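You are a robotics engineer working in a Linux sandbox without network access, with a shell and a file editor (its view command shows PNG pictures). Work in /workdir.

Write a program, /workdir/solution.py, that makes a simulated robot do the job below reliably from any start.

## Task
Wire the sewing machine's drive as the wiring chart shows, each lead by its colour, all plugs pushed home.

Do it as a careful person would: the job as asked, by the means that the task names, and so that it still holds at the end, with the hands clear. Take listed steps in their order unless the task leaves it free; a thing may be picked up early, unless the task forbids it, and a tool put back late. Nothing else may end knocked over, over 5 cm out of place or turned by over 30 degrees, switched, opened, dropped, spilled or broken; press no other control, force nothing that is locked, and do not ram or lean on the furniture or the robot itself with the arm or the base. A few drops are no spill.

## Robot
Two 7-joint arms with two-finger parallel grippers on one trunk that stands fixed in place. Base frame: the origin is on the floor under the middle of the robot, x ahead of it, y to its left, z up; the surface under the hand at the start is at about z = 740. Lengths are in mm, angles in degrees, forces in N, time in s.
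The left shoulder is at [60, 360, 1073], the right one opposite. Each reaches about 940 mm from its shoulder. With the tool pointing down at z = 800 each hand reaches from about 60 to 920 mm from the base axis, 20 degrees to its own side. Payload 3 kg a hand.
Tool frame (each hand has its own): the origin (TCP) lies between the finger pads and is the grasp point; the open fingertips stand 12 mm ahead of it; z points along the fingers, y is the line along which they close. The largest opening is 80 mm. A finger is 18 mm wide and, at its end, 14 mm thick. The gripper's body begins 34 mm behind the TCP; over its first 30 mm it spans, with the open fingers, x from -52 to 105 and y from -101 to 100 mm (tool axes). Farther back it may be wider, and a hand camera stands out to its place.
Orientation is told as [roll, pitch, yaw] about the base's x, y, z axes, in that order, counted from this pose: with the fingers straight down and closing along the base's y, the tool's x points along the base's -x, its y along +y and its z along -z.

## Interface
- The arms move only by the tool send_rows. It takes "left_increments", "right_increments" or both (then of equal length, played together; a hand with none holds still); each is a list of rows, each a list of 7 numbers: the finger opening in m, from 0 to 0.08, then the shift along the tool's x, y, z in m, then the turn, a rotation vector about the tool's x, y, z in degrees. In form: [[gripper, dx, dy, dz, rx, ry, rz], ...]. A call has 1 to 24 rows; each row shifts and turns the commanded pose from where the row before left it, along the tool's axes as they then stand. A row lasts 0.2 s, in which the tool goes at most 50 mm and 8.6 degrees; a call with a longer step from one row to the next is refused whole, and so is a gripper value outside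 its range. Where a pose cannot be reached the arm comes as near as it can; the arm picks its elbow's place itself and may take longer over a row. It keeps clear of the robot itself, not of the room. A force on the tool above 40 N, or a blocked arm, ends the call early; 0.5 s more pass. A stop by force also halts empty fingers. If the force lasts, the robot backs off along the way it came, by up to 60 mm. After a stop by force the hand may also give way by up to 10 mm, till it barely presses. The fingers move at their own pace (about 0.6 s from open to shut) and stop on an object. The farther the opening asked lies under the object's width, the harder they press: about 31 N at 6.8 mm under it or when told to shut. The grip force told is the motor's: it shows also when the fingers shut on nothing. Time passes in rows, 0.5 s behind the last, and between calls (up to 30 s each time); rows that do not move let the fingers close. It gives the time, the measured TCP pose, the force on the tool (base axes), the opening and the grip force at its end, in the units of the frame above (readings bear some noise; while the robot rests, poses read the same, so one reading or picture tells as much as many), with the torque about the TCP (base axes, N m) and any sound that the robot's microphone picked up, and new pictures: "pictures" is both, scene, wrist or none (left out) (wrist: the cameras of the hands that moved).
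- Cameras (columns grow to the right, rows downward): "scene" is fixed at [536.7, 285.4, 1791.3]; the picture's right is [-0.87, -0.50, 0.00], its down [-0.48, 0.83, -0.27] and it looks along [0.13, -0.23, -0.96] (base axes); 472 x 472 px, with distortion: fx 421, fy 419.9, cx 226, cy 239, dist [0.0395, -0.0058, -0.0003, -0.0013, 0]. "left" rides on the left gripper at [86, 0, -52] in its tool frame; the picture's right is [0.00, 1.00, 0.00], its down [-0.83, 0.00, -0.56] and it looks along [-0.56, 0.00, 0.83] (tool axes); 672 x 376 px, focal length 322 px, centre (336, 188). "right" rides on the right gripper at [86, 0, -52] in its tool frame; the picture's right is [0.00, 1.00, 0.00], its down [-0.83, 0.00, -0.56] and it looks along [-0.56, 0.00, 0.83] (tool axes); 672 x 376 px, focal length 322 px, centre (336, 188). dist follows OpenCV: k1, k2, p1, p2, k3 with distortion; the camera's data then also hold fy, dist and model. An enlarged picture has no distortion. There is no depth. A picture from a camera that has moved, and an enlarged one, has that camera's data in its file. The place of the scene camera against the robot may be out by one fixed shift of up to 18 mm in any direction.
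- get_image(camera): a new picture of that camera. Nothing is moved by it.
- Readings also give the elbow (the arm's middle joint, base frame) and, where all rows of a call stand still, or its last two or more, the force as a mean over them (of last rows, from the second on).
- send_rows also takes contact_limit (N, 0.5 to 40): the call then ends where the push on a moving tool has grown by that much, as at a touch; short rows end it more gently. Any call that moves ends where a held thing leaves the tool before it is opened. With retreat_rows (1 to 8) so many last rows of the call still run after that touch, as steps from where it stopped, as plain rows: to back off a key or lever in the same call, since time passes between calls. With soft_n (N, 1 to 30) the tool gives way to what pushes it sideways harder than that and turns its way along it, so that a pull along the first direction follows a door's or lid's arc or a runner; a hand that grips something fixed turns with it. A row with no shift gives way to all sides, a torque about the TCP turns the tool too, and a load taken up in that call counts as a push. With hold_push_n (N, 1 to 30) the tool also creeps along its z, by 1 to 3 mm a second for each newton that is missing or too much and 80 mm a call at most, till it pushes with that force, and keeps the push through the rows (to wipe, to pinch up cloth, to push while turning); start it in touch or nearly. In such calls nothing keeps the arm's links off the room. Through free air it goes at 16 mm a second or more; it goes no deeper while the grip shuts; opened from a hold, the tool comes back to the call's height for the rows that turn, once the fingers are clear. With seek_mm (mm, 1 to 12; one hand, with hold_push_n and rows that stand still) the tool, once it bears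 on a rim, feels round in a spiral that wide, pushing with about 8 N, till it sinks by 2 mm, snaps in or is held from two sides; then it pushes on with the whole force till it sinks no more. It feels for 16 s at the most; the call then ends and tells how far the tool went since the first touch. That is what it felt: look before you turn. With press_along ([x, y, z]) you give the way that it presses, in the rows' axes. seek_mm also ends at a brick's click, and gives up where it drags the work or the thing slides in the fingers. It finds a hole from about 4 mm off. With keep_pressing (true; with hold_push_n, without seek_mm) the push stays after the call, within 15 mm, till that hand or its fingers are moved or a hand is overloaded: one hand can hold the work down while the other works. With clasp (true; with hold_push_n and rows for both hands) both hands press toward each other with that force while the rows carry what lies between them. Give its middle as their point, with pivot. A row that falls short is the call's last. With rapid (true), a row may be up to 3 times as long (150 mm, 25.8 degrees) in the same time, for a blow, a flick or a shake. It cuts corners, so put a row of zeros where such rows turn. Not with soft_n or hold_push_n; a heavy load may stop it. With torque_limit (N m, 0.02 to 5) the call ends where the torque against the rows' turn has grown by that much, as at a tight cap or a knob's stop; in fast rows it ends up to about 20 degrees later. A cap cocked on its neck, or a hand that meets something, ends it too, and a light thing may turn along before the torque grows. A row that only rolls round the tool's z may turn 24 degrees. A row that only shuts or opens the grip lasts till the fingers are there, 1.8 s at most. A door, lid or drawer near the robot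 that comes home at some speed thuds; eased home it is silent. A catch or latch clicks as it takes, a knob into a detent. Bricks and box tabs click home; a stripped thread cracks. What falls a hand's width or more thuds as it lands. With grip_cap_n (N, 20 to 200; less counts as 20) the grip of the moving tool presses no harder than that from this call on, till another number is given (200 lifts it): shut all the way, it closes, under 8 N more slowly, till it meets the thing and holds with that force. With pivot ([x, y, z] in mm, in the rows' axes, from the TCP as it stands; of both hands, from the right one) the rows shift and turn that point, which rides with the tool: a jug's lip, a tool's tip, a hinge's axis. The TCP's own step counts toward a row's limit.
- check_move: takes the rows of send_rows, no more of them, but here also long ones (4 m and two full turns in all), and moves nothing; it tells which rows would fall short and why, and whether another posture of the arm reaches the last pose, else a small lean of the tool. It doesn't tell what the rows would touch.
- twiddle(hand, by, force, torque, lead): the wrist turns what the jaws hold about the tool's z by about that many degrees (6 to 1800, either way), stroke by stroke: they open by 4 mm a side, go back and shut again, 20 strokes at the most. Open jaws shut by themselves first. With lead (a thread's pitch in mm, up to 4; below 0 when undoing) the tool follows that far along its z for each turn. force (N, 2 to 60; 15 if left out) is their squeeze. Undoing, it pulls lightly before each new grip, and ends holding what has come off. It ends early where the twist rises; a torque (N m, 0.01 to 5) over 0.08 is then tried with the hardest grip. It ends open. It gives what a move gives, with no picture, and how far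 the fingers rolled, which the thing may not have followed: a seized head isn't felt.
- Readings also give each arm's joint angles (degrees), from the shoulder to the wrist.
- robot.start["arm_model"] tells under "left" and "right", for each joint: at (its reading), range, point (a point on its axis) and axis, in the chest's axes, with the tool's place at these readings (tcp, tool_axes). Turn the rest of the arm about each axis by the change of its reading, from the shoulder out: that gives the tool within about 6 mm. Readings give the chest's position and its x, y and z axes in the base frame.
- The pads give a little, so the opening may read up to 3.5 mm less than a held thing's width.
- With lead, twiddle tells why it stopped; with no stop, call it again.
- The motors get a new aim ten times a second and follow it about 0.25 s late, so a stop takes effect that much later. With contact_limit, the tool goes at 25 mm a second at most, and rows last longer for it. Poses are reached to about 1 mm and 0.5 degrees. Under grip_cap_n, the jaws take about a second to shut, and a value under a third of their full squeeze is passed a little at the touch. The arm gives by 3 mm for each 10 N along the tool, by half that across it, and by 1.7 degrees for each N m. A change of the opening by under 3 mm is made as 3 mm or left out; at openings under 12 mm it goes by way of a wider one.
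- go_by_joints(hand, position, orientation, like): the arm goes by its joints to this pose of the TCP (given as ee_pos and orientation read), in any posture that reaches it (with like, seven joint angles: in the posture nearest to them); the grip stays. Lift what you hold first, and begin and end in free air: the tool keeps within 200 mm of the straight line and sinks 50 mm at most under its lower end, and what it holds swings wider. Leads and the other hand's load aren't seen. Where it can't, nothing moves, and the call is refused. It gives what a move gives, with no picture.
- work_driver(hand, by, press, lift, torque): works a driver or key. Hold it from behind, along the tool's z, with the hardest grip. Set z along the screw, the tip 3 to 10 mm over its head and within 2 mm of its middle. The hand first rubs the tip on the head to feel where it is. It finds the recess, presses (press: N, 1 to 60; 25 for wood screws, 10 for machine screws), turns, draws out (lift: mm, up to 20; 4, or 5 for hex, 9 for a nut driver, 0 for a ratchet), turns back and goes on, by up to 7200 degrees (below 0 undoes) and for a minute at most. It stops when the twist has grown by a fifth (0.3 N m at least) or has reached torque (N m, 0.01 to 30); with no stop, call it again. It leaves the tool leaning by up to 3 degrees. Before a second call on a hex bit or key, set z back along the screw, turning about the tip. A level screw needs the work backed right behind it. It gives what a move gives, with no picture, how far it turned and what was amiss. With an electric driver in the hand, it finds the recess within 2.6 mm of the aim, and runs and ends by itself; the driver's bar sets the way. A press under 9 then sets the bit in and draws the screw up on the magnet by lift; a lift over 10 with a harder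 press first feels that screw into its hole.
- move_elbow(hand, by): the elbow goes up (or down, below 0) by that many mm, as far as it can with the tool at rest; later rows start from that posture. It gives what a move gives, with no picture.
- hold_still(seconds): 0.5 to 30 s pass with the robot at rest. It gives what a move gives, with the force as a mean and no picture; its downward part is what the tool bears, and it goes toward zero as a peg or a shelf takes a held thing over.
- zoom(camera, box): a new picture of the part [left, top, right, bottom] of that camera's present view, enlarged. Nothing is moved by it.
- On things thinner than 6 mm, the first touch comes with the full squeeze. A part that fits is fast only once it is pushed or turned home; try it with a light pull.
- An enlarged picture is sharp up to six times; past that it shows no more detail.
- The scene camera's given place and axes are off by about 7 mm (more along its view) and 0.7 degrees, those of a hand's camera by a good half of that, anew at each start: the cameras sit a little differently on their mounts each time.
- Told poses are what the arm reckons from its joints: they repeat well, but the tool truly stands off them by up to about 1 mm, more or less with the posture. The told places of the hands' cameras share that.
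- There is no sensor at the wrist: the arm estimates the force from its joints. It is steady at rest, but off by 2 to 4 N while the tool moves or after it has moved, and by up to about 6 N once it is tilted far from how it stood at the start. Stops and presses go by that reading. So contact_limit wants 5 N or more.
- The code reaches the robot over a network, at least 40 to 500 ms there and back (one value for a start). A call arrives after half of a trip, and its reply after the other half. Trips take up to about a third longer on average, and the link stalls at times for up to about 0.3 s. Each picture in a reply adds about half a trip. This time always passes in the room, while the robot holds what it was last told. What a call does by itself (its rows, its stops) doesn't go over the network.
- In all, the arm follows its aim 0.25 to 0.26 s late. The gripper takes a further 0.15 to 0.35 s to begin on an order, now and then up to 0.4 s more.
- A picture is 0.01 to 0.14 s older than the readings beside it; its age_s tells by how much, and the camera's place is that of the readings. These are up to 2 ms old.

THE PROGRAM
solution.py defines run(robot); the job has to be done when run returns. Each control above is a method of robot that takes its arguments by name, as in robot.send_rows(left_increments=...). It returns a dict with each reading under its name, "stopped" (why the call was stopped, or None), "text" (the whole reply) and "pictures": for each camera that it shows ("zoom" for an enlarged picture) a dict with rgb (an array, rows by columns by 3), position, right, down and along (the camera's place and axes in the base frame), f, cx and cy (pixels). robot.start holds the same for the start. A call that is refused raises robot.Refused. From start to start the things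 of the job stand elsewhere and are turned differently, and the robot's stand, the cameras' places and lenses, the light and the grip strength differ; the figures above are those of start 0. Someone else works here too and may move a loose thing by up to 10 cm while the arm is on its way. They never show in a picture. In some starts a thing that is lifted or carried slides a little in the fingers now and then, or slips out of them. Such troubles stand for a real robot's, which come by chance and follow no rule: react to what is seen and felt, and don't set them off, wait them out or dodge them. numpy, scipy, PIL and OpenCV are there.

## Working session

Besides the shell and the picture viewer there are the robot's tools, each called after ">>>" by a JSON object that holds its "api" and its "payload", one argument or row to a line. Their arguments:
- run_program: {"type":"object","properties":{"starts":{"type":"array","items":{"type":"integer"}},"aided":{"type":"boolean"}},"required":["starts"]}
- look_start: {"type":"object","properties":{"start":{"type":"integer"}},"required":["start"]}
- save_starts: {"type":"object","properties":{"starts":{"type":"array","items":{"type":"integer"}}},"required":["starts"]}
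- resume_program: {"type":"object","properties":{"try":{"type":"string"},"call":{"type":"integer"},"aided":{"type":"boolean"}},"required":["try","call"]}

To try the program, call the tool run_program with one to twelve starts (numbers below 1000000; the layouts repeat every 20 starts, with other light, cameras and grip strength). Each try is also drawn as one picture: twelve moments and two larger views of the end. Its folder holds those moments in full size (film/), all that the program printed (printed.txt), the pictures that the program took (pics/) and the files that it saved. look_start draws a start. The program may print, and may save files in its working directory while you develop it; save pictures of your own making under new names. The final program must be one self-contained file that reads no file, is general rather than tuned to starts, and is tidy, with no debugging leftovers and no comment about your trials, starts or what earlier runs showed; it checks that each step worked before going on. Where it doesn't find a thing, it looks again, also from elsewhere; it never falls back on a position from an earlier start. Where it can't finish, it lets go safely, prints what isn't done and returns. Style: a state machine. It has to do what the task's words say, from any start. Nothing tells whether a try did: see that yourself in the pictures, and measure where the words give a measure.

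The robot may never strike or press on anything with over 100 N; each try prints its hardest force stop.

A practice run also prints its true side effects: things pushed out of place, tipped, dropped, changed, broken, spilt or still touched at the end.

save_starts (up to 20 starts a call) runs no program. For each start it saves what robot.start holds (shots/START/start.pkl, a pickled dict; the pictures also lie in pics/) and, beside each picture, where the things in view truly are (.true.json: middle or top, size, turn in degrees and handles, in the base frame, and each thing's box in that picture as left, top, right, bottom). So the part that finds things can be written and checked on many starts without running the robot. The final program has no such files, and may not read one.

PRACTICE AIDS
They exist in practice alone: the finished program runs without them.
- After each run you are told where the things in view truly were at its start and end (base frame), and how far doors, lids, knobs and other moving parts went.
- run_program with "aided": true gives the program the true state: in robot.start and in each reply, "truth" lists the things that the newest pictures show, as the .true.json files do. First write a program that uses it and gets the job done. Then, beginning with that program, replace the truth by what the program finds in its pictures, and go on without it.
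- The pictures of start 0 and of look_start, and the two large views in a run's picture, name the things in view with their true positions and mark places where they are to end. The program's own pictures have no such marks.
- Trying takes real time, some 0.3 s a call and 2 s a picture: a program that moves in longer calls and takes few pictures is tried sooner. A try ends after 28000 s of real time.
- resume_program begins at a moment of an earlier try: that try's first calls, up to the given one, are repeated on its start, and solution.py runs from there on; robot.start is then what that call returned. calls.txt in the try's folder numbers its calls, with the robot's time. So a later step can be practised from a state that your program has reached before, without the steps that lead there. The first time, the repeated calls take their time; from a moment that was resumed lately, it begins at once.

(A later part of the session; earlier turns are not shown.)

```bash
cd /workdir && cat src/p5*.py; cat dev/dbg.py; cat dev/g.py
```

```text
LEAN = 30.0
LEANS = (10.0, 22.0, LEAN)
HOLD_BACK = 9.0
CORD_REACH = 400.0
# At this distance from the units the hand has room to take a plug however it lies.
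FAR_ENOUGH = 105.0
# Nearer than this, a plug gets out of reach once others are seated over it.
TOO_NEAR = 80.0


def grasp_height(lean):
    """The TCP's height at which the fingertips just clear the table."""
    return TABLE + 0.5 + 12 * np.cos(np.radians(lean)) + 9 * np.sin(np.radians(lean))


@dataclass
class Grasp:
    """A way to take a plug. A hold from 'behind' suits its socket; one on its 'body' or 'cord' serves to move it.

    The fingers come down askew to the plug by skew. If a neighbour or a cord lies at their place, they come down
    run_in short of it, or beyond it if that is below 0, and push the thing away as they run along the plug.
    """
    plug: Plug
    hold: str
    x: float
    y: float
    yaw: float
    lean: float
    opening: float
    skew: float
    run_in: float
    cost: float

    def pose(self, back=0.0):
        return np.array([self.x, self.y, grasp_height(self.lean)]) - back * heading(self.yaw), tool_axes(self.yaw, self.lean)


def slack_loop(first, second):
    """Points along the loop in which a lead comes to lie between two sockets."""
    share = np.linspace(-1, 1, 60)[:, None]
    depth = 240 - np.linalg.norm(second - first) ** 2 / 1100
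    return (first + second) / 2 + share * (second - first) / 2 - (40 + depth * (1 - share ** 2)) * X


class Bench:
    """The table in front of the row of units, and the plugs that stand out of their sockets."""

    def __init__(self, middle):
        self.face, self.middle = middle[0], middle[1]
        self.area = np.array([[self.face - 288, self.middle - 428], [self.face - 8, self.middle + 445]])
        self.seated = {}
        self.failed = []

    def obstacles(self):
        """Boxes round the table, the units, the wall, the things to the left and the seated plugs."""
        return [TABLE_BOX,
                (np.array([self.face, -1e4, 0]), np.array([1e4, 1e4, TABLE + 180])),
                (np.array([self.face + 190, -1e4, 0]), np.array([1e4, 1e4, 1e4])),
                (np.array([self.face - 300, self.middle + 475, 0]), np.array([1e4, 1e4, TABLE + 240])),
                *[(socket - [45, 9, 100], socket + [0, 9, 8]) for socket in self.seated.values()]]

    def room(self, poses, lean, opening):
        """How far the hand stays from the obstacles when it is down at poses (x, y, yaw)."""
        axes = Rot.from_euler('yz', np.column_stack([-lean, poses[:, 2]]), degrees=True).as_matrix() @ FINGERS_DOWN
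        outlines = hand_outline(0) + opening[:, None, None] * (hand_outline(1) - hand_outline(0))
        points = np.column_stack([poses[:, :2], grasp_height(lean)])[:, None] + outlines @ axes.transpose(0, 2, 1)
        return clearance(points.astype(np.float32), self.obstacles()[1:]).min(1)


class Clutter:
    """What lies round one plug, as maps of the table with one cell for a millimetre."""

    def __init__(self, bench, view, maps, plugs, plug):
        self.bench, self.plug, self.corner = bench, plug, plug.middle[:2] - 300
        self.neighbours = [other for other in plugs if other is not plug]
        self.reserved = []
        self.cells = table_grid(self.corner, self.corner + 600, 1.0, CORD_HEIGHT)
        self.own, self.others = self.distances([plug]), self.distances(self.neighbours)
        seen = {colour: np.nan_to_num(view.sample(maps[colour], self.cells)) for colour in CHART}
        self.cord = trace_cord(view, maps[plug.colour], bench.area, plug, 26)
        drawn = np.ones(self.own.shape, np.uint8)
        cv2.polylines(drawn, [np.round(self.cord[:, 1::-1] - self.corner[::-1]).astype(np.int32)], False, 0)
        self.off_cord = cv2.distanceTransform(drawn, cv2.DIST_L2, 3) - 2.5
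        seen[plug.colour] *= self.off_cord > 2
        for each in plugs:
            outline = np.zeros(view.rgb.shape[:2], np.float32)
            cv2.fillPoly(outline, [np.round(view.project(each.placed(each.contour(view)))).astype(np.int32)], 1)
            outline = np.nan_to_num(view.sample(cv2.dilate(outline, np.ones((7, 7))), self.cells))
            for colour in {each.colour, 'black', 'white'}:
                seen[colour] *= (1 - outline) * (each.distance(self.cells) > 3)
        self.cords = ramp(np.max(list(seen.values()), 0), 0.5, 0.9).astype(np.float32)

    def distances(self, plugs):
        return np.min([np.full(self.cells.shape[:2], 100, np.float32)] + [plug.distance(self.cells) for plug in plugs], 0)

    def under(self, chart, poses, ahead, aside):
        """A map's values at points given ahead of and aside from poses (x, y, yaw); each has one row for a pose."""
        cos, sin = np.cos(np.radians(poses[:, 2:3])), np.sin(np.radians(poses[:, 2:3]))
        cells = np.dstack([poses[:, 1:2] + ahead * sin + aside * cos, poses[:, 0:1] + ahead * cos - aside * sin])
        return np.nan_to_num(sample(chart, cells - self.corner[::-1]))

    def finger_room(self, chart, poses, opening):
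        """The least value of a map of distances under the open fingers."""
        ahead, out, side = grid(np.linspace(-10, 12, 9), [0, 4, 9, 14.5], [-1, 1]).T
        return self.under(chart, poses, ahead, side * (opening[:, None] / 2 + out)).min(1)

    def snag(self, poses, opening):
        """The cost of other cords under the fingers at poses (x, y, yaw), and of those caught between them."""
        ahead, out, side = grid(np.linspace(-6, 8, 6), np.linspace(1, 15, 6), [-1, 1]).T
        below = self.under(self.cords, poses, ahead, side * (opening[:, None] / 2 + out)).mean(1)
        ahead, across = grid(np.linspace(-10, 12, 7), np.linspace(-0.5, 0.5, 21)).T
        between = self.under(self.cords, poses, ahead, opening[:, None] * across).mean(1) * opening * 22
        return 3 * ramp(below, 0.01, 0.15) + 9 * ramp(between, 6, 45)

    def hindrance(self, poses, lean, opening, cost):
        """Adds the cost of bringing the hand down at poses (x, y, yaw); infinite where it would meet a hard thing."""
        finger_room = self.finger_room(self.others, poses, opening)
        ahead, out, side = grid(np.linspace(-10, 12, 7), np.linspace(0, 0.5, 5), [-1, 1]).T
        between = self.under(self.others, poses, ahead, side * opening[:, None] * out).min(1)
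        ahead, aside = grid(np.linspace(-125, -97, 6), np.linspace(-23, 23, 9)).T
        camera_room = np.where(lean > 26, self.under(self.others, poses, ahead, aside).min(1), 100)
        cost = cost + self.snag(poses, opening) + 3 * ramp(finger_room, 4, 0.5) ** 2 + 1.5 * ramp(camera_room, 8, 1)
        cost[(finger_room < 0.7) | (between < 0.5) | (camera_room < 1)] = np.inf
        for grasp in self.bench.failed:
            near = np.hypot(*(poses[:, :2] - grasp.pose(grasp.run_in)[0][:2]).T) < 10
            cost += 4 * (near & (np.abs(wrap(poses[:, 2] - grasp.yaw)) < 20))
        return self.cramped(poses, lean, opening, cost)

    def cramped(self, poses, lean, opening, cost):
        """Adds the cost of coming close to the units or to seated plugs."""
        left = cost < np.inf
        if left.any():
            room = self.bench.room(poses[left], lean[left], opening[left])
            cost[left] += np.where(room > 3, 2 * ramp(room, 10, 3), np.inf)
        return cost

    def ranked(self, hold, held, options, cost, own):
        """The grasps at held poses with options (ahead, aside, skew, lean, opening, run_in), the best first."""
        ahead, aside, skew, lean, opening, run_in = options.T
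        poses = moved(held + np.outer(skew, Z), ahead, aside)
        own_room = self.finger_room(own, poses, opening)
        cost = np.where(own_room > 0.7, cost + 3 * ramp(own_room, 4, 0.5) ** 2 + opening / 60 + np.abs(aside) / 8, np.inf)
        cost = self.hindrance(moved(poses, -run_in), lean, opening, cost)
        runs = run_in != 0
        if runs.any():
            pushed = 3 * ramp(self.finger_room(self.others, poses[runs], opening[runs]), 2, -6)
            swept = self.snag(poses[runs], opening[runs]) * np.where(run_in[runs] > 0, 0.5, 0.2)
            cost[runs] = self.cramped(poses[runs], lean[runs], opening[runs], cost[runs] + pushed + swept)
        return [Grasp(self.plug, hold, *poses[index], lean[index], opening[index], skew[index], run_in[index], cost[index])
                for index in np.argsort(cost)[:200] if cost[index] < np.inf]

    def grasps(self, hold):
        """The ways to take the plug with one kind of hold, the best first."""
        plug = self.plug
        if hold == 'behind':
            leans, snug = [LEAN] if plug.colour == 'blue' else [LEAN, 26], plug.width + np.array([6, 8, 12])
            options = np.vstack([
                grid([0], np.arange(-3, 3.1, 0.5), [-7.5, 0, 7.5], leans, snug, [0, 22, 34, -24, -46]),
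                grid([0, 1], np.arange(-8, 9, 2), np.arange(-45, 46, 7.5), leans, plug.width + np.arange(10, 40, 4), [0])])
            cost = options[:, 0] * 0.7 + np.abs(options[:, 2]) / 18 + (LEAN - options[:, 3]) / 2 + np.abs(options[:, 5]) / 14
            options[:, 0] = (options[:, 2] / (17 + 15 * options[:, 0])) ** 2 - HOLD_BACK
            return self.ranked(hold, plug.pose, options, cost, self.own)
        if hold == 'body':
            options = grid([-8, -4, 0], [-4, 0, 4], np.arange(-180, 180, 7.5), LEANS, np.arange(24, 73, 6), [0])
            cost = 2 + (wrap(2 * options[:, 2]) / 70) ** 2 + np.abs(options[:, 0] + 2) / 8 + (np.abs(options[:, 2]) > 90)
            return self.ranked(hold, plug.pose, options, cost, self.own)
        skews = np.arange(-180, 180, 15)
        options = grid(range(len(self.cord)), [-3], [0], skews[np.abs(wrap(2 * skews)) < 121], LEANS, [18, 26, 36, 48], [0])
        cost = 8 + options[:, 0] / 4 + (wrap(2 * options[:, 3]) / 70) ** 2
        return self.ranked(hold, self.cord[options[:, 0].astype(int)], options[:, 1:], cost, np.minimum(self.own, self.off_cord))

    def placings(self, grasp, hands, cost):
        """The grasp moved to those poses of the hand that are well inside the table's area, the best first."""
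        low, high = self.bench.area
        inside = np.all((hands[:, :2] > low + [15, 60]) & (hands[:, :2] < high - [0, 100]), 1)
        each = np.ones(len(hands))
        cost = self.hindrance(hands, grasp.lean * each, (self.plug.width + 9) * each, np.where(inside, cost, np.inf))
        return [replace(grasp, x=hands[index, 0], y=hands[index, 1], yaw=hands[index, 2], run_in=0, cost=cost[index])
                for index in np.argsort(cost)[:40] if cost[index] < np.inf]

    def tugs(self, grasp, anchors):
        """Where the hand may draw a held cord to, so that the plug follows onto the open table, the best first."""
        plug, face = self.plug, self.bench.face
        held, end = grasp.pose()[0][:2], plug.middle[:2]
        hands = grid(face - np.arange(110, 260, 12), grasp.y + np.arange(-240, 241, 20), [grasp.yaw])
        tether, away = np.linalg.norm(held - end), hands[:, :2] - end
        distance = np.linalg.norm(away, axis=1)
        gain = np.maximum(0, distance - tether) - plug.unseen
        drawn = face - end[0] - gain * away[:, 0] / distance
        cost = np.maximum(0, np.abs(drawn - 150) - 70) / 8 + np.linalg.norm(hands[:, :2] - held, axis=1) / 40
        cost += 6 * ramp(gain, 80, 30) - 2 * away @ (held - end) / distance / tether
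        cost += 6 * ramp(face - hands[:, 0], 150, 230) * (not anchors)
        for anchor in anchors:
            reach = max(np.linalg.norm(held - anchor[:2]), CORD_REACH - tether - plug.unseen)
            cost[np.linalg.norm(hands[:, :2] - anchor[:2], axis=1) > reach] = np.inf
        return self.placings(grasp, hands, cost)

    def spots(self, grasp, squared, anchors):
        """Where the hand may lay the held plug down so that it can be taken from behind, the best first.

        If the plug is squared, the fingers have turned it into line as they shut. If it is taken ahead, the other plug
        of its lead is dragged along, and toward the units.
        """
        plug, bench = self.plug, self.bench
        laid = grid(bench.face - np.arange(90, 230, 9), plug.y + np.arange(-120, 121, 15), plug.yaw + np.arange(-105, 106, 15))
        shift, swing = laid[:, :2] - plug.middle[:2], laid[:, 2] - plug.yaw
        sprung = laid - (laid - plug.pose) * [0.15, 0.15, 0.8]
        ahead, aside = grid(np.linspace(-30, 26, 15), [-8, 0, 8]).T
        taken = np.minimum(self.others, self.distances(self.reserved) - 10)
        plug_room = np.minimum(*(self.under(taken, poses, ahead, aside).min(1) for poses in (laid, sprung)))
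        cost = 8 * self.under(self.cords, laid, ahead, aside).mean(1) + 6 * ramp(plug_room, 18, 6)
        along, across = heading(plug.yaw)[:2], heading(plug.yaw + 90)[:2]
        cost += np.hypot(*shift.T) / 40 + np.abs(shift @ along) / 50 + np.abs(swing) / 30 + 4 * ramp(np.hypot(*shift.T), 25, 12)
        for twin in (other.middle[:2] for other in self.neighbours if other.colour == plug.colour):
            if np.linalg.norm(twin - plug.middle[:2]) < 90:
                cost += 6 * ((laid[:, :2] - twin) @ across * ((plug.middle[:2] - twin) @ across) < 0)
            if bench.face - twin[0] < FAR_ENOUGH:
                cost += np.maximum(0, shift @ along - 15) / 10
        held_yaw = plug.yaw + squared * wrap(2 * grasp.skew) / 2
        offset = grasp.pose()[0] - plug.middle
        hands = moved(laid, offset @ heading(held_yaw), offset @ heading(held_yaw + 90)) + (grasp.yaw - held_yaw) * Z
        for anchor in anchors:
            cost[np.hypot(*(laid[:, :2] - anchor[:2]).T) > CORD_REACH] = np.inf
        cost[plug_room < 3] = np.inf
        each = np.ones(len(laid))
        retaken = np.min([self.hindrance(moved(sprung + skew * Z, -HOLD_BACK), LEAN * each, (plug.width + 10) * each, cost + abs(skew) / 40)
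                          for skew in (-35, 0, 35)], 0)
        return self.placings(grasp, hands, np.minimum(retaken, cost + 2) if self.reserved else retaken)




import pickle, time, builtins, traceback
np.set_printoptions(precision=1, suppress=True, linewidth=200)
_log = open('log.txt', 'w'); _n = [0]; _T = [0.0]; _job = [None]; _state = ['']; _calls = [0]
def log(*a): builtins.print('%6.1f c%d' % (_T[0], _calls[0]), *a, file=_log, flush=True)
def print(*a): log('PRINT', *a)
def _plug(p): return p and '%s(%.1f %.1f %.0f m%.2f)' % (p.colour, p.x, p.y, p.yaw, p.match)
def _g(g): return g and '%s %s (%.0f %.0f %.0f) sk%.0f ln%.0f op%.0f%s c%.1f' % (_plug(g.plug), g.hold.upper(), g.x, g.y, g.yaw, g.skew, g.lean, g.opening, ' RUN%d' % g.run_in if g.run_in else '', g.cost)
class _Robot:
    def __init__(s, r): s.r = r; s.start = r.start; s.Refused = r.Refused; s.truth = None
    def __getattr__(s, name):
        def call(**kw):
            try: rep = getattr(s.r, name)(**kw)
            except s.Refused as e: _calls[0] += 1; log('   REFUSED', name, e); raise
            _calls[0] += 1
            _T[0] = rep.get('t', _T[0]); s.truth = rep.get('truth')
            h = kw.get('hand') or ('left' if 'left_increments' in kw else 'right')
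            if name == 'check_move' and 'short' in rep['text']: log('    SHORT', rep['text'][:200])
            if h + '_ee_pos' in rep:
                opt = {k: v for k, v in kw.items() if k in ('contact_limit', 'hold_push_n', 'seek_mm', 'seconds')}
                extra = [l for l in rep['text'].split('\n') if l and not l.startswith(('t:', 'left_', 'right_', 'chest', 'stops so far')) and 'joints allow' not in l]
                extra = [l.replace('the force on the tool changed by as much as was asked', 'touch').split('; the commanded')[0].replace('(the readings are from after the stop)', '').replace(' hand)', ')') for l in extra]
                log('   ', name[:4], h[0], opt or '', rep[h + '_ee_pos'], rep[h + '_orientation'], 'F', rep[h + '_ft_force'], *(('T', rep[h + '_ft_torque']) if rep['stopped'] else ()), 'w', rep[h + '_grip_width'], rep[h + '_finger_force'], 'J', np.round(rep[h + '_joint angles']).astype(int), '|'.join(extra)[:400])
            return rep
        return call
def keep(name, view, **extra):
    _n[0] += 1
    j = _job[0]
    d = dict(view.__dict__, truth=j.robot.truth, tcp=j.hand.tcp, tool=j.hand.axes, width=j.hand.width, sockets=j.sockets.get(j.hand), seated=dict(j.bench.seated) if j.bench else {}, socket=j.socket,
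             plug=j.grasp and dict(j.grasp.plug.__dict__), hand=j.hand.name, mount=j.hand.mount, call=_calls[0], **extra)
    pickle.dump(d, open('%03d_%s.pkl' % (_n[0], name), 'wb')); log('    pic %03d_%s' % (_n[0], name))
_look = Hand.look
def _look2(self, *a, **k):
    v = _look(self, *a, **k); keep(_state[0], v); return v
Hand.look = _look2
EXTRA_AFTER = ()
_gaps = Job.gaps
def _gaps2(self):
    g = _gaps(self)
    if _state[0] == 'check': log('  NOTE gaps', ' '.join('%s:%.1f%s' % (k[:3], v, '(%+.1f)' % (v - self.home_gaps[k]) if abs(v - self.home_gaps.get(k, v)) > 1.2 else '') for k, v in g.items()))
    return g
Job.gaps = _gaps2
def _wrap(name):
    f = getattr(Job, name)
    def g(self):
        _state[0] = name; log('STATE', name, self.hand.name); t = time.process_time(); c0 = _calls[0]; z0 = self.hand.tcp[2] - TABLE
        r = f(self)
        if name == 'shed': log('  NOTE SHED c%d' % c0)
        if name == 'choose':
            log('  plugs', *[_plug(p) for p in self.plugs or []])
            log('  grasp', _g(self.grasp) + ' %s' % self.socket if r.__name__ == 'approach' else '-> ' + r.__name__, 'cpu %.1f' % (time.process_time() - t))
        if name in ('move_aside', 'take_back', 'tug'): log('  NOTE spot', _g(self.grasp).split(') ', 1)[1], 'w', self.hand.width)
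        if name == 'survey': log('  sockets', self.sockets[self.hand], self.hand.mount)
        if name == 'take': log('  NOTE took w %.1f dz %.1f' % (self.hand.width, self.hand.tcp[2] - self.grasp.pose()[0][2]), r.__name__)
        if name == 'touch_face': log('  NOTE face hold %.1f' % (self.sockets[self.hand][self.socket][0] - self.touch[0] - TIP_LENGTHS[self.grasp.plug.kind] - BODY_END), r.__name__)
        if name in ('enter', 'push_home'): log('  NOTE', name, 'n%d' % (_calls[0] - c0), self.hand.tcp - self.touch, 'snap' * ('snap' in self.hand.heard))
        if name == 'push_from_behind': log('  NOTE behind', self.hand.tcp - self.sockets[self.hand][self.socket], 'snap' * ('snap' in self.hand.heard))
        if name == 'unhook': log('  NOTE UNHOOK c%d z%d' % (c0, z0))
        if name == 'topple': log('  NOTE topple', r.__name__)
        if name in EXTRA_AFTER: _state[0] = 'after_' + name; self.hand.look()
        return r
    g.__name__ = name; setattr(Job, name, g)
for _s in ('change_hands survey look approach take move_aside put_down rise carry touch_face enter push_home take_back push_from_behind reach_behind check recover finish topple unhook straddle choose shed tug').split():
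    if hasattr(Job, _s): _wrap(_s)
def run(robot):
    pickle.dump({k: robot.start[k] for k in ('arm_model', 'chest position')}, open('model.pk', 'wb'))
    j = _job[0] = Job(_Robot(robot))
    try: j.run()
    except Exception: log(traceback.format_exc()); raise
    builtins.print('END t=%d' % _T[0], 'vacant', [n for c in CHART for n in j.vacant(c)], 'tries', sum(j.tries[c] for c in CHART), 'troubles', j.troubles)
def go(j):
    look = j.look; n = [0]
    def look2():
        n[0] += 1; r = look()
        return r if n[0] < 3 else None
    look2.__name__ = 'look'; j.look = look2
    j.sockets.setdefault(j.other, j.sockets[j.hand])
    run_from(j, j.look)
```

```bash
cd /workdir && sed -n 1,290p src/p6*.py
```

```text
HOVER = 60.0
# A plug isn't home if it seems to stand this far out of its socket, or this much farther than when it had just gone in.
PROUD, CREPT = 2.5, 1.7
# Places of the camera before the units' faces, out from the control unit's middle and over the table, with the lean.
OUTLOOKS = [(185, 150, 370, -21), (170, 20, 290, -16), (170, 290, 290, -16), (290, 150, 300, 0)]
# Places of the camera for a first sight of the units: ahead of the robot and out to the hand's side.
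STANDPOINTS = [(330, 60), (380, 0), (290, 130), (420, 90)]
COLOURS = {name: colour for colour, (_, *names) in CHART.items() for name in names}


@dataclass
class Plan:
    """What to do next: a grasp, and the socket for the plug, or None if it is only to be moved."""
    cost: float
    clutter: Clutter
    grasp: Grasp
    socket: str


class Job:
    """The state machine. Each state is a method that does one step, checks it and returns the next state."""

    def __init__(self, robot):
        self.robot = robot
        self.hand, self.other = Hand(robot, 'right'), Hand(robot, 'left')
        self.bench = None
        self.sockets = {}
        self.checked, self.stuck, self.not_snapped = set(), set(), set()
        self.troubles = self.misses = 0
        self.tries = Counter()
        self.home_gaps, self.last_seen, self.has_seated = {}, {}, False
        self.overview = self.maps = self.plugs = None
        self.clutter = self.grasp = self.socket = self.touch = None

    def run(self):
        state = self.survey
        while state is not None:
            try:
                state = state()
            except (Trouble, self.robot.Refused) as trouble:
                print(f'{state.__name__}: {trouble}')
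                self.troubles += 1
                state = self.recover if self.troubles < 30 else self.finish

    def vacant(self, colour):
        """The sockets that a lead has still to go into."""
        return [name for name in CHART[colour][1:] if not self.bench or name not in self.bench.seated]

    def leads(self, hand):
        return [colour for colour, (_, _, unit) in CHART.items() if unit in UNIT_SOCKETS[hand.side]]

    def to_wire(self, hand):
        return [colour for colour in self.leads(hand) if self.vacant(colour) and self.tries[colour] < 16 and hand not in self.stuck]

    def change_hands(self):
        """Gives the turn to the other hand if it has work, so that both sides are wired from the units outward."""
        hands = [self.other, self.hand]
        busy = [hand for hand in hands if self.to_wire(hand)] or [hand for hand in hands[::-1] if hand not in self.checked]
        if not busy:
            return self.finish
        if busy[0] is self.other:
            self.hand.park()
            self.hand, self.other = hands
        self.misses, self.has_seated = 0, False
        if self.hand not in self.sockets:
            return self.survey
        return self.look if self.to_wire(self.hand) else self.check

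    def survey(self):
        """Finds the sockets on this hand's side, and how its camera sits."""
        hand = self.hand
        ahead, out = STANDPOINTS[self.tries[hand] % len(STANDPOINTS)]
        self.tries[hand] += 1
        hand.aim_camera(np.array([ahead, out * hand.side, TABLE + 200]), 0, 25)
        wide = hand.look()
        shift, _ = camera_shift(wide)
        middle, match = find_control_unit(wide.remounted(np.r_[shift, 0, 0, 0]))
        if match < 0.3:
            raise Trouble('the control unit is not seen')
        hand.bench = self.bench or Bench(middle)
        close = []
        for aside in (60, 210, 340):
            hand.aim_camera(middle + [-170, aside * hand.side, 55], 0, 30)
            close.append(hand.look())
        self.sockets[hand], hand.mount = locate_sockets(wide, close, shift, middle, hand.side)
        if self.bench is None:
            self.bench = hand.bench = Bench(np.mean([self.sockets[hand][number] for number in '123456'], 0))
        return self.look

    def look_down(self, outlook):
        """Takes a picture of the table from above, if the camera can get to that place."""
        before, out, height, lean = outlook
        try:
            self.hand.aim_camera(np.array([self.bench.face - before, self.bench.middle + out * self.hand.side, TABLE + height]), 0, lean)
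        except Trouble:
            return False
        self.overview = self.hand.look()
        self.maps = colour_maps(self.overview, self.bench.area)
        return True

    def look(self):
        """Finds the loose plugs from above."""
        if 'pop' in self.hand.heard or any(not self.tries[name] for name in self.not_snapped):
            return self.check
        if not self.to_wire(self.hand):
            return self.change_hands
        if not self.look_down(OUTLOOKS[self.misses]):
            return self.look_elsewhere
        self.plugs = [plug for colour in filter(self.vacant, CHART) for plug in self.loose_plugs(colour)]
        if not self.misses:
            self.home_gaps = self.gaps() | self.home_gaps
        return self.follow_cords

    def look_elsewhere(self):
        self.misses += 1
        if self.misses < len(OUTLOOKS):
            return self.look
        self.stuck.add(self.hand)
        return self.change_hands

    def follow_cords(self):
        """Seeks each missing plug at the end of its cord. A cord that rises out of sight from its socket hangs on the hand.

        A cord is to be tugged if it goes over the table's edge, or if its plug isn't seen from any place.
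        """
        for colour in self.to_wire(self.hand):
            ends = [plug for plug in self.plugs if plug.colour == colour]
            ends += [Plug(colour, x - BODY_END, y, 0.0, seated=True) for x, y, _ in self.anchors(colour)]
            if len(ends) != 1:
                continue
            cord = trace_cord(self.overview, self.maps[colour], self.bench.area, ends[0], 70)
            if len(cord) > 12:
                plug = plug_at_end(self.overview, self.maps, colour, cord)
                hangs = np.any(cord[-1, :2] < self.bench.area[0] + 12) and self.tries[colour] < 8
                if plug.match or hangs or self.misses == len(OUTLOOKS) - 1:
                    self.plugs.append(plug)
            elif ends[0].seated and not self.misses and self.tries['shed', colour] < 3:
                self.tries['shed', colour] += 1
                return self.shed
        return self.choose

    def shed(self):
        """Tips the hand steeply to all sides over the table, so that a lead that hangs on it slides off."""
        hand = self.hand
        point = np.array([self.bench.face - 170, self.bench.middle + 190 * hand.side, TABLE + 125])
        hand.travel(point + 60 * Z, tool_axes(0, 20))
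        for lean, tilt in (65, 0), (25, 55), (25, 0), (25, -55), (25, 0):
            hand.line(point, turn(X, np.radians(tilt))[0] @ tool_axes(0, lean), contact_limit=15)
        return self.rise

    def choose(self):
        """Chooses a plug, with the way to take it."""
        plan = self.best_plan()
        if plan is None:
            return self.look_elsewhere
        if self.can_wait(plan):
            return self.change_hands
        self.clutter, self.grasp, self.socket, self.misses = plan.clutter, plan.grasp, plan.socket, 0
        return self.approach

    def can_wait(self, plan):
        """Whether the other hand should have a turn before this plug goes into the control unit."""
        waits = self.has_seated and self.to_wire(self.other) and self.bench.face - plan.grasp.plug.x > TOO_NEAR
        return waits and plan.socket and plan.socket.isdigit()

    def anchors(self, colour):
        """The sockets in which a lead is seated."""
        return [self.bench.seated[name] for name in CHART[colour][1:] if name in self.bench.seated]

    def loose_plugs(self, colour):
        """The plugs of a lead that the overview shows on the table. A faint match will do where one has just been seen."""
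        def is_loose(plug):
            pixel = self.overview.project(plug.middle)
            apart = all(np.linalg.norm(self.overview.project(socket - 20 * X) - pixel) > 18 for socket in self.anchors(colour))
            known = any(np.linalg.norm(plug.middle - seen.middle) < 12 for seen in self.last_seen.get(colour, []))
            return apart and plug.placed(20 * X[None])[0, 0] < self.bench.face and (known or plug.match > 0.45 - 0.06 * self.misses)

        plugs = list(filter(is_loose, find_plugs(self.overview, self.maps, self.bench.area, colour)))[:len(self.vacant(colour))]
        if plugs and colour in self.leads(self.hand):
            self.last_seen[colour] = plugs
        return plugs

    def tasks(self):
        """The loose plugs on this hand's side, each with its rank and the socket that leaves its cord uncrossed.

        First each lead goes into its other unit, from the outermost inward, which keeps the cords off the loose plugs.
        Then they go into the control unit: those nearest to it first, and late if their loop would cover a loose plug.
        """
        sockets = self.sockets[self.hand]
        for colour in self.to_wire(self.hand):
            _, number, unit = CHART[colour]
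            pair = [plug for plug in self.plugs if plug.colour == colour]
            names = sorted(self.vacant(colour), key=lambda name: sockets[name][1])
            ahead = sum(heading(plug.yaw) for plug in pair)
            for plug, name in zip(sorted(pair, key=lambda plug: np.cross(ahead, plug.middle)[2]), names):
                if len(names) == 2:
                    rank = 40 - 20 * UNIT_SOCKETS[self.hand.side].index(unit) + 80 * (name == number) + 45 * (len(pair) < 2)
                elif self.bench.face - plug.x < TOO_NEAR and name == number and self.other not in self.sockets:
                    rank, name = 50, None
                else:
                    loop = slack_loop(sockets[number], sockets[unit])
                    covered = sum(ramp(other.distance(loop).min(), 30, 8) for other in self.plugs if other is not plug)
                    rank = 55 + 30 * ramp(self.bench.face - plug.x, 60, 110) + (self.bench.face - plug.x) / 50 + 6 * covered
                yield rank if plug.match else min(rank, 45), plug, name

    def best_plan(self):
        best = None
        for rank, plug, socket in sorted(self.tasks(), key=lambda task: task[0]):
            if best and rank > best.cost:
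                break
            plan = self.plan(plug, socket)
            if not (plan and plan.socket):
                plan = self.make_room(plug) or plan
            if plan and (not best or rank + plan.cost < best.cost):
                best = replace(plan, cost=rank + plan.cost)
        return best

    def plan(self, plug, socket):
        """The best way to take a plug that the arm can reach; it keeps its socket only if it is held from behind."""
        clutter, best = Clutter(self.bench, self.overview, self.maps, self.plugs, plug), None
        for hold in ('behind', 'body', 'cord') if plug.match else ('cord',):
            grasp = next((grasp for grasp in clutter.grasps(hold)[::8] if self.hand.ease(*grasp.pose()) < 6), None)
            if grasp is not None:
                cost = grasp.cost + (4 if socket and hold != 'behind' else 0)
                if best is None or cost < best.cost:
                    best = Plan(cost, clutter, grasp, socket if hold == 'behind' else None)
                if grasp.cost < 5:
                    break
        return best

    def make_room(self, plug):
        """A plan to move away the plug that hems one near the units in, if there is one."""
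        face = self.bench.face
        if face - plug.x > FAR_ENOUGH or self.tries[plug.colour] > 4:
            return None
        places = [plug, replace(plug, x=face - FAR_ENOUGH)]
        for other in sorted(self.plugs, key=lambda other: -other.x):
            gaps = [other.distance(place.placed(place.body())).min() for place in places]
            if other.x < plug.x and (gaps[0] < 24 or gaps[1] < 8):
                plan = self.plan(other, None)
                if plan:
                    plan.clutter.reserved = places
                    return replace(plan, cost=plan.cost + 6)
        return None

    def above(self, grasp):
        """A pose over a grasp that keeps well off the units."""
        point, axes = grasp.pose(grasp.run_in)
        room = self.bench.face - (point + hand_outline(grasp.opening) @ axes.T)[:, 0].max()
        return point + HOVER * Z - max(0, 20 - room) * X, axes

    def approach(self):
        """Looks from close by whether the chosen plug still lies there, and centres the grasp on it."""
        hand, grasp, plug = self.hand, self.grasp, self.grasp.plug
        seen_before = any(np.linalg.norm(earlier.plug.pose - plug.pose) < 5 for earlier in self.bench.failed)
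        self.bench.failed.append(grasp)
        self.checked, self.stuck = set(), set()
        self.tries[plug.colour] += 1
        point, axes = self.above(grasp)
        hand.travel(point + 50 * Z, axes, onward=grasp.pose()[0])
        hand.opening = 1
        hand.line(point, axes, step=12)
        if grasp.hold != 'cord':
            view = hand.look()
            closer = fit_plug(view, colour_maps(view, plug.middle[:2] + [[-90], [90]]), plug)
            across = heading(grasp.yaw + 90)
            off = (closer.middle - plug.middle) @ across
            if closer.match > 0.3 and abs(off) < 4:
                self.grasp = replace(grasp, x=grasp.x + 0.7 * off * across[0], y=grasp.y + 0.7 * off * across[1])
            elif not seen_before:
                raise Trouble(f'the {plug.colour} plug is not where it was seen')
        return self.straddle

    def lower(self, point):
        """Comes straight down to a point, or to just over what is in the way, and tells how far off it stopped."""
        hand = self.hand
        if hand.tcp[2] > point[2] + 48:
            hand.feel(point + 45 * Z)
        hand.line(point, step=3, contact_limit=8)
        short = np.linalg.norm(hand.tcp - point)
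        if hand.stopped:
            hand.shift(0.8 * Z)
        return short

    def straddle(self):
        """Opens the fingers only just above the plug, so that no cord that hangs there gets between them."""
        grasp = self.grasp
        self.hand.feel(grasp.pose(grasp.run_in)[0] + (BODY_SIZES[grasp.plug.kind][1] + 5) * Z)
        self.hand.grip(grasp.opening)
        return self.take
```

```bash
cd /workdir && sed -n 290,570p src/p6*.py
```

```text
        return self.take

    def take(self):
        """Lowers the fingers round the plug and shuts them."""
        hand, grasp, plug = self.hand, self.grasp, self.grasp.plug
        over = 3.5 if grasp.run_in < 0 else 0
        short = over + self.lower(grasp.pose(grasp.run_in)[0] + over * Z)
        if grasp.run_in and short < 7:
            hand.line(grasp.pose()[0] + max(0.5, short) * Z, step=3, contact_limit=8)
            short = self.lower(grasp.pose()[0])
        if short > 4.5:
            raise Trouble(f'the fingers met something at the {plug.colour} plug')
        hand.shut(plug.width if grasp.hold != 'cord' else 8)
        if hand.width < 1.0:
            raise Trouble(f'the fingers missed the {plug.colour} plug')
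        if hand.width < 7:
            return self.tug
        if self.socket and self.held_squarely():
            return self.carry
        on_its_side = plug.kind == 'flat' and abs(hand.width - BODY_SIZES['flat'][1] + 0.5) < 1.0
        return self.topple if self.socket and on_its_side and self.tries['topple', plug.colour] < 6 else self.move_aside

    def topple(self):
        """Lifts a flat plug that lies on its side, rolls it past its balance and lets it go."""
        hand, grasp = self.hand, self.grasp
        self.tries['topple', grasp.plug.colour] += 1
        roll = turn(heading(grasp.yaw), np.radians(50) * (-1) ** self.tries['topple', grasp.plug.colour])[0]
        point = np.r_[self.bench.face - np.clip(self.bench.face - hand.tcp[0], 130, 200), hand.tcp[1], TABLE + 66]
        axes = roll @ tool_axes(grasp.yaw, 15)
        if clearance(point + hand_outline(40) @ axes.T, self.bench.obstacles()).min() < 3 or hand.ease(point, axes) > 8:
            return self.move_aside
        hand.feel(point)
        hand.line(point, axes, contact_limit=20)
        hand.grip(40)
        hand.line(point + 20 * Z, grasp.pose()[1], contact_limit=20)
        return self.rise

    def held_squarely(self):
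        return abs(self.hand.width - self.grasp.plug.width + 0.9) < 1.4

    def new_place(self):
        """The grasp, moved to where the plug is best laid down."""
        hand, grasp, anchors = self.hand, self.grasp, self.anchors(self.grasp.plug.colour)
        if hand.width < 7:
            spots = self.clutter.tugs(grasp, anchors)
        else:
            spots = self.clutter.spots(grasp, hand.width < grasp.plug.width + 2, anchors)
        spots.append(replace(grasp, x=max(grasp.x - 40, self.bench.face - 200), run_in=0))
        return next((spot for spot in spots if hand.ease(*spot.pose()) < 6), replace(grasp, run_in=0))

    def move_aside(self):
        """Takes the plug, just above the table, to where the hand has room to take it from behind."""
        hand, self.grasp = self.hand, self.new_place()
        point, axes = self.grasp.pose()
        lift = 10 if np.linalg.norm(point - hand.tcp) < 60 else 22
        hand.feel(hand.aim[0] + lift * Z)
        hand.feel(point + lift * Z, axes)
        return self.put_down

    def tug(self):
        """Draws the held cord in an arch, so that it clears its neighbours, and a hanging plug comes up onto the table."""
        hand, plug = self.hand, self.grasp.plug
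        height = np.clip(np.linalg.norm(hand.tcp - plug.middle) / 2, 22, 70) + min(plug.unseen, 220)
        self.grasp = self.new_place()
        point, axes = self.grasp.pose()
        hand.feel(hand.aim[0] + min(height, 70) * Z)
        hand.feel(np.r_[point[0], (hand.tcp[1] + point[1]) / 2, point[2] + height], axes)
        hand.feel(point + 22 * Z)
        return self.put_down

    def put_down(self):
        """Lays the held plug on the table and lets it go."""
        self.lower(self.grasp.pose()[0] + 0.5 * Z)
        self.hand.grip(min(80, self.hand.width + 9))
        return self.rise

    def rise(self):
        """Takes the empty hand up slowly and stands its fingers upright, so that a cord that has caught there slides off."""
        hand = self.hand
        yaw = np.degrees(np.arctan2(-hand.axes[0, 1], hand.axes[1, 1]))
        try:
            if hand.tcp[2] < TABLE + 70:
                hand.feel(hand.aim[0] + [-3, 0, 36])
            hand.opening = 40
            clear = np.r_[min(hand.tcp[0], self.bench.face - 125), hand.tcp[1], hand.tcp[2] + 20]
            hand.feel(clear, tool_axes(yaw, 0))
            hand.feel(np.r_[clear[:2], TABLE + 240])
        except Trouble:
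            return self.unhook
        self.socket = None
        return self.look

    def unhook(self):
        """Slackens the cord that holds the hand down, and swings the fingers to all sides to shed it."""
        hand = self.hand
        self.tries['unhook'] += 1
        if self.tries['unhook'] > 16:
            return self.finish
        aside = (-40, 0, 40, -90)[self.tries['unhook'] % 4] * hand.side
        hand.grip((70, 40, 20)[self.tries['unhook'] % 3])
        low = np.r_[min(hand.tcp[0], self.bench.face - 115), hand.tcp[1] + aside, max(hand.tcp[2] - 60, TABLE + 75)]
        for yaw, lean, tilt in (0, 0, 0), (30, -10, 20), (-30, -10, -20), (0, -20, 0):
            hand.line(low, turn(heading(yaw), np.radians(tilt))[0] @ tool_axes(yaw, lean), step=6, contact_limit=8)
        hand.shift(40 * Z, step=6, contact_limit=8)
        return self.rise

    def before_socket(self):
        """Where the TCP stands with the held plug's tip 12 mm in front of its socket."""
        plug = self.grasp.plug
        back = HOLD_BACK + BODY_END + TIP_LENGTHS[plug.kind] + 12
        return self.sockets[self.hand][self.socket] + [-back, 0, self.touch[2] - plug.middle[2]]

    def carry(self):
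        """Brings the plug in front of its socket, turning it well away from the units, and higher if its cord has caught."""
        hand, face = self.hand, self.bench.face
        self.touch, height = hand.tcp, (25, 110, 25, 170)[self.tries['carry', self.socket] % 4]
        self.tries['carry', self.socket] += 1
        before, axes = self.before_socket() + 8 * Z, tool_axes(0, self.grasp.lean)
        hand.feel(hand.aim[0] + [-3, 0, 40])
        hand.feel(np.r_[min(hand.tcp[0], face - 140), hand.tcp[1], before[2] + height])
        hand.feel(before + [-35, 0, height], axes)
        if height > 25:
            hand.feel(before + [-35, 0, 25])
        with suppress(Trouble):
            hand.travel(*hand.aim, slack=35, onward=before + [25, 0, -8])
        hand.feel(before + [-3, 0, 14])
        hand.feel(before)
        if not self.held_squarely():
            raise Trouble(f'the {self.grasp.plug.colour} plug has slipped')
        return self.touch_face

    def touch_face(self):
        """Touches the unit just above the socket, which tells how far the tip stands out of the fingers."""
        hand, before = self.hand, self.before_socket()
        hand.push(5, speed=1.0)
        touched, self.touch = bool(hand.stopped), np.r_[hand.tcp[0], before[1:]]
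        if not touched or self.bench.face - hand.tcp[0] < TIP_LENGTHS[self.grasp.plug.kind] + 15:
            return self.take_back
        hand.shift(-5 * X)
        hand.line(self.touch - 5 * X, step=4)
        hand.shift(2.5 * X)
        hand.rest = hand.force
        return self.enter

    def depth(self):
        return self.hand.tcp[0] - self.touch[0]

    def enter(self):
        """Brings the tip into the socket, feeling round for it if it bears on the rim."""
        hand = self.hand
        hand.heard.discard('snap')
        hand.push(8, speed=0.8)
        if self.depth() > 1.8:
            return self.push_home if self.depth() < 17 else self.take_back
        hand.seek(14)
        enough = 4.2 if self.tries['carry', self.socket] % 3 else 1.8
        return self.push_home if enough < self.depth() < 17 else self.take_back

    def push_home(self):
        """Presses the plug home, and lets it go."""
        hand = self.hand
        hand.press(28, self.bench.face - 17)
        hand.grip(self.grasp.plug.width + 6)
        self.bench.seated[self.socket] = self.sockets[hand][self.socket]
        self.bench.failed.clear()
        self.has_seated = True
        return self.rise if 'snap' in hand.heard else self.push_from_behind

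    def take_back(self):
        """Draws a plug that will not go in away from its socket, to lay it down and take it anew."""
        hand, self.grasp = self.hand, self.new_place()
        point, axes = self.grasp.pose()
        hand.shift(-15 * X, step=4)
        hand.feel(hand.aim[0] + [-30, 0, 30])
        hand.feel(np.r_[min(point[0], self.bench.face - 140), point[1], hand.aim[0][2]], axes)
        hand.feel(*self.above(self.grasp))
        self.socket = None
        return self.put_down

    def push_from_behind(self):
        """Pushes on the back of the plug's body, with the fingers either side of its sleeve."""
        hand, axes = self.hand, tool_axes(0, LEAN)
        home = self.sockets[hand][self.socket] + [-2 * BODY_END - 13.8, 0, 5]
        hand.feel(home - 11 * X, axes)
        hand.grip(8.5)
        hand.shift(2 * X)
        hand.rest = hand.force
        hand.press(32, home[0] + 4)
        hand.grip(20)
        if 'snap' in hand.heard:
            self.not_snapped.discard(self.socket)
        elif not self.tries[self.socket]:
            self.not_snapped.add(self.socket)
        return self.rise

    def gaps(self):
        """How far each plug that the overview shows in a socket on this hand's side seems to stand proud."""
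        sockets = self.sockets[self.hand]
        plugs = {name: fit_seated(self.overview, self.maps, COLOURS[name], sockets[name]) for name in self.own_seated()}
        return {name: sockets[name][0] - BODY_END - plug.x for name, plug in plugs.items() if plug.match > 0.25}

    def own_seated(self):
        return [name for name in self.bench.seated if COLOURS[name] in self.leads(self.hand)]

    def check(self):
        """Looks, from several places if in doubt, whether the plugs on this hand's side are there and still sit home."""
        self.hand.heard.discard('pop')
        gaps, crept = dict.fromkeys(self.own_seated(), np.inf), set()
        for outlook in OUTLOOKS[:3]:
            if any(gap > PROUD for gap in gaps.values()) and self.look_down(outlook):
                for name, gap in self.gaps().items():
                    gaps[name] = min(gaps[name], gap)
                    if outlook is OUTLOOKS[0] and gap > self.home_gaps.get(name, gap) + CREPT:
                        crept.add(name)
        for name, gap in gaps.items():
            if gap == np.inf:
                del self.bench.seated[name]
                self.not_snapped.discard(name)
        for name, gap in gaps.items():
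            if gap < np.inf and (gap > PROUD or name in crept | self.not_snapped) and self.tries[name] < 2:
                self.tries[name] += 1
                self.socket = name
                return self.reach_behind
        self.checked.add(self.hand)
        return self.look

    def reach_behind(self):
        """Comes down behind a plug that stands proud, with the fingers either side of its cord."""
        hand = self.hand
        hand.travel(self.sockets[hand][self.socket] + [-56, 0, 60], tool_axes(0, LEAN))
        hand.grip(24)
        hand.heard.discard('snap')
        return self.push_from_behind

    def let_go(self):
        """Lays down whatever is held."""
        hand = self.hand
        self.socket = None
        if hand.opening == 0 and hand.width > 1:
            hand.line(np.r_[min(hand.tcp[0], self.bench.face - 110), hand.aim[0][1:]], step=5, contact_limit=8)
            hand.line(np.r_[hand.aim[0][:2], TABLE + 17], step=5, contact_limit=8)
        if hand.opening < 12:
            hand.grip(min(80, hand.width + 9))

    def recover(self):
        """Gets the hand empty and clear after a step has failed."""
        if self.hand not in self.sockets:
            return self.survey
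        self.let_go()
        if self.hand.tcp[2] < TABLE + 230:
            return self.rise
        self.hand.line(np.r_[self.bench.face - 200, self.hand.tcp[1], TABLE + 290], step=20, contact_limit=10)
        return self.look

    def finish(self):
        """Leaves the hand empty and clear, and tells what is not done."""
        try:
            self.let_go()
            self.hand.shift(max(0, TABLE + 240 - self.hand.tcp[2]) * Z, contact_limit=15)
            self.hand.park()
        except (Trouble, self.robot.Refused) as trouble:
            print(f'finish: {trouble}')
        for colour in CHART:
            for name in self.vacant(colour):
                print(f'not done: the {colour} lead is not in the socket {name}')
        for name in self.not_snapped:
            print(f'not done: the plug in the socket {name} has not snapped home')


def run(robot):
    Job(robot).run()
```

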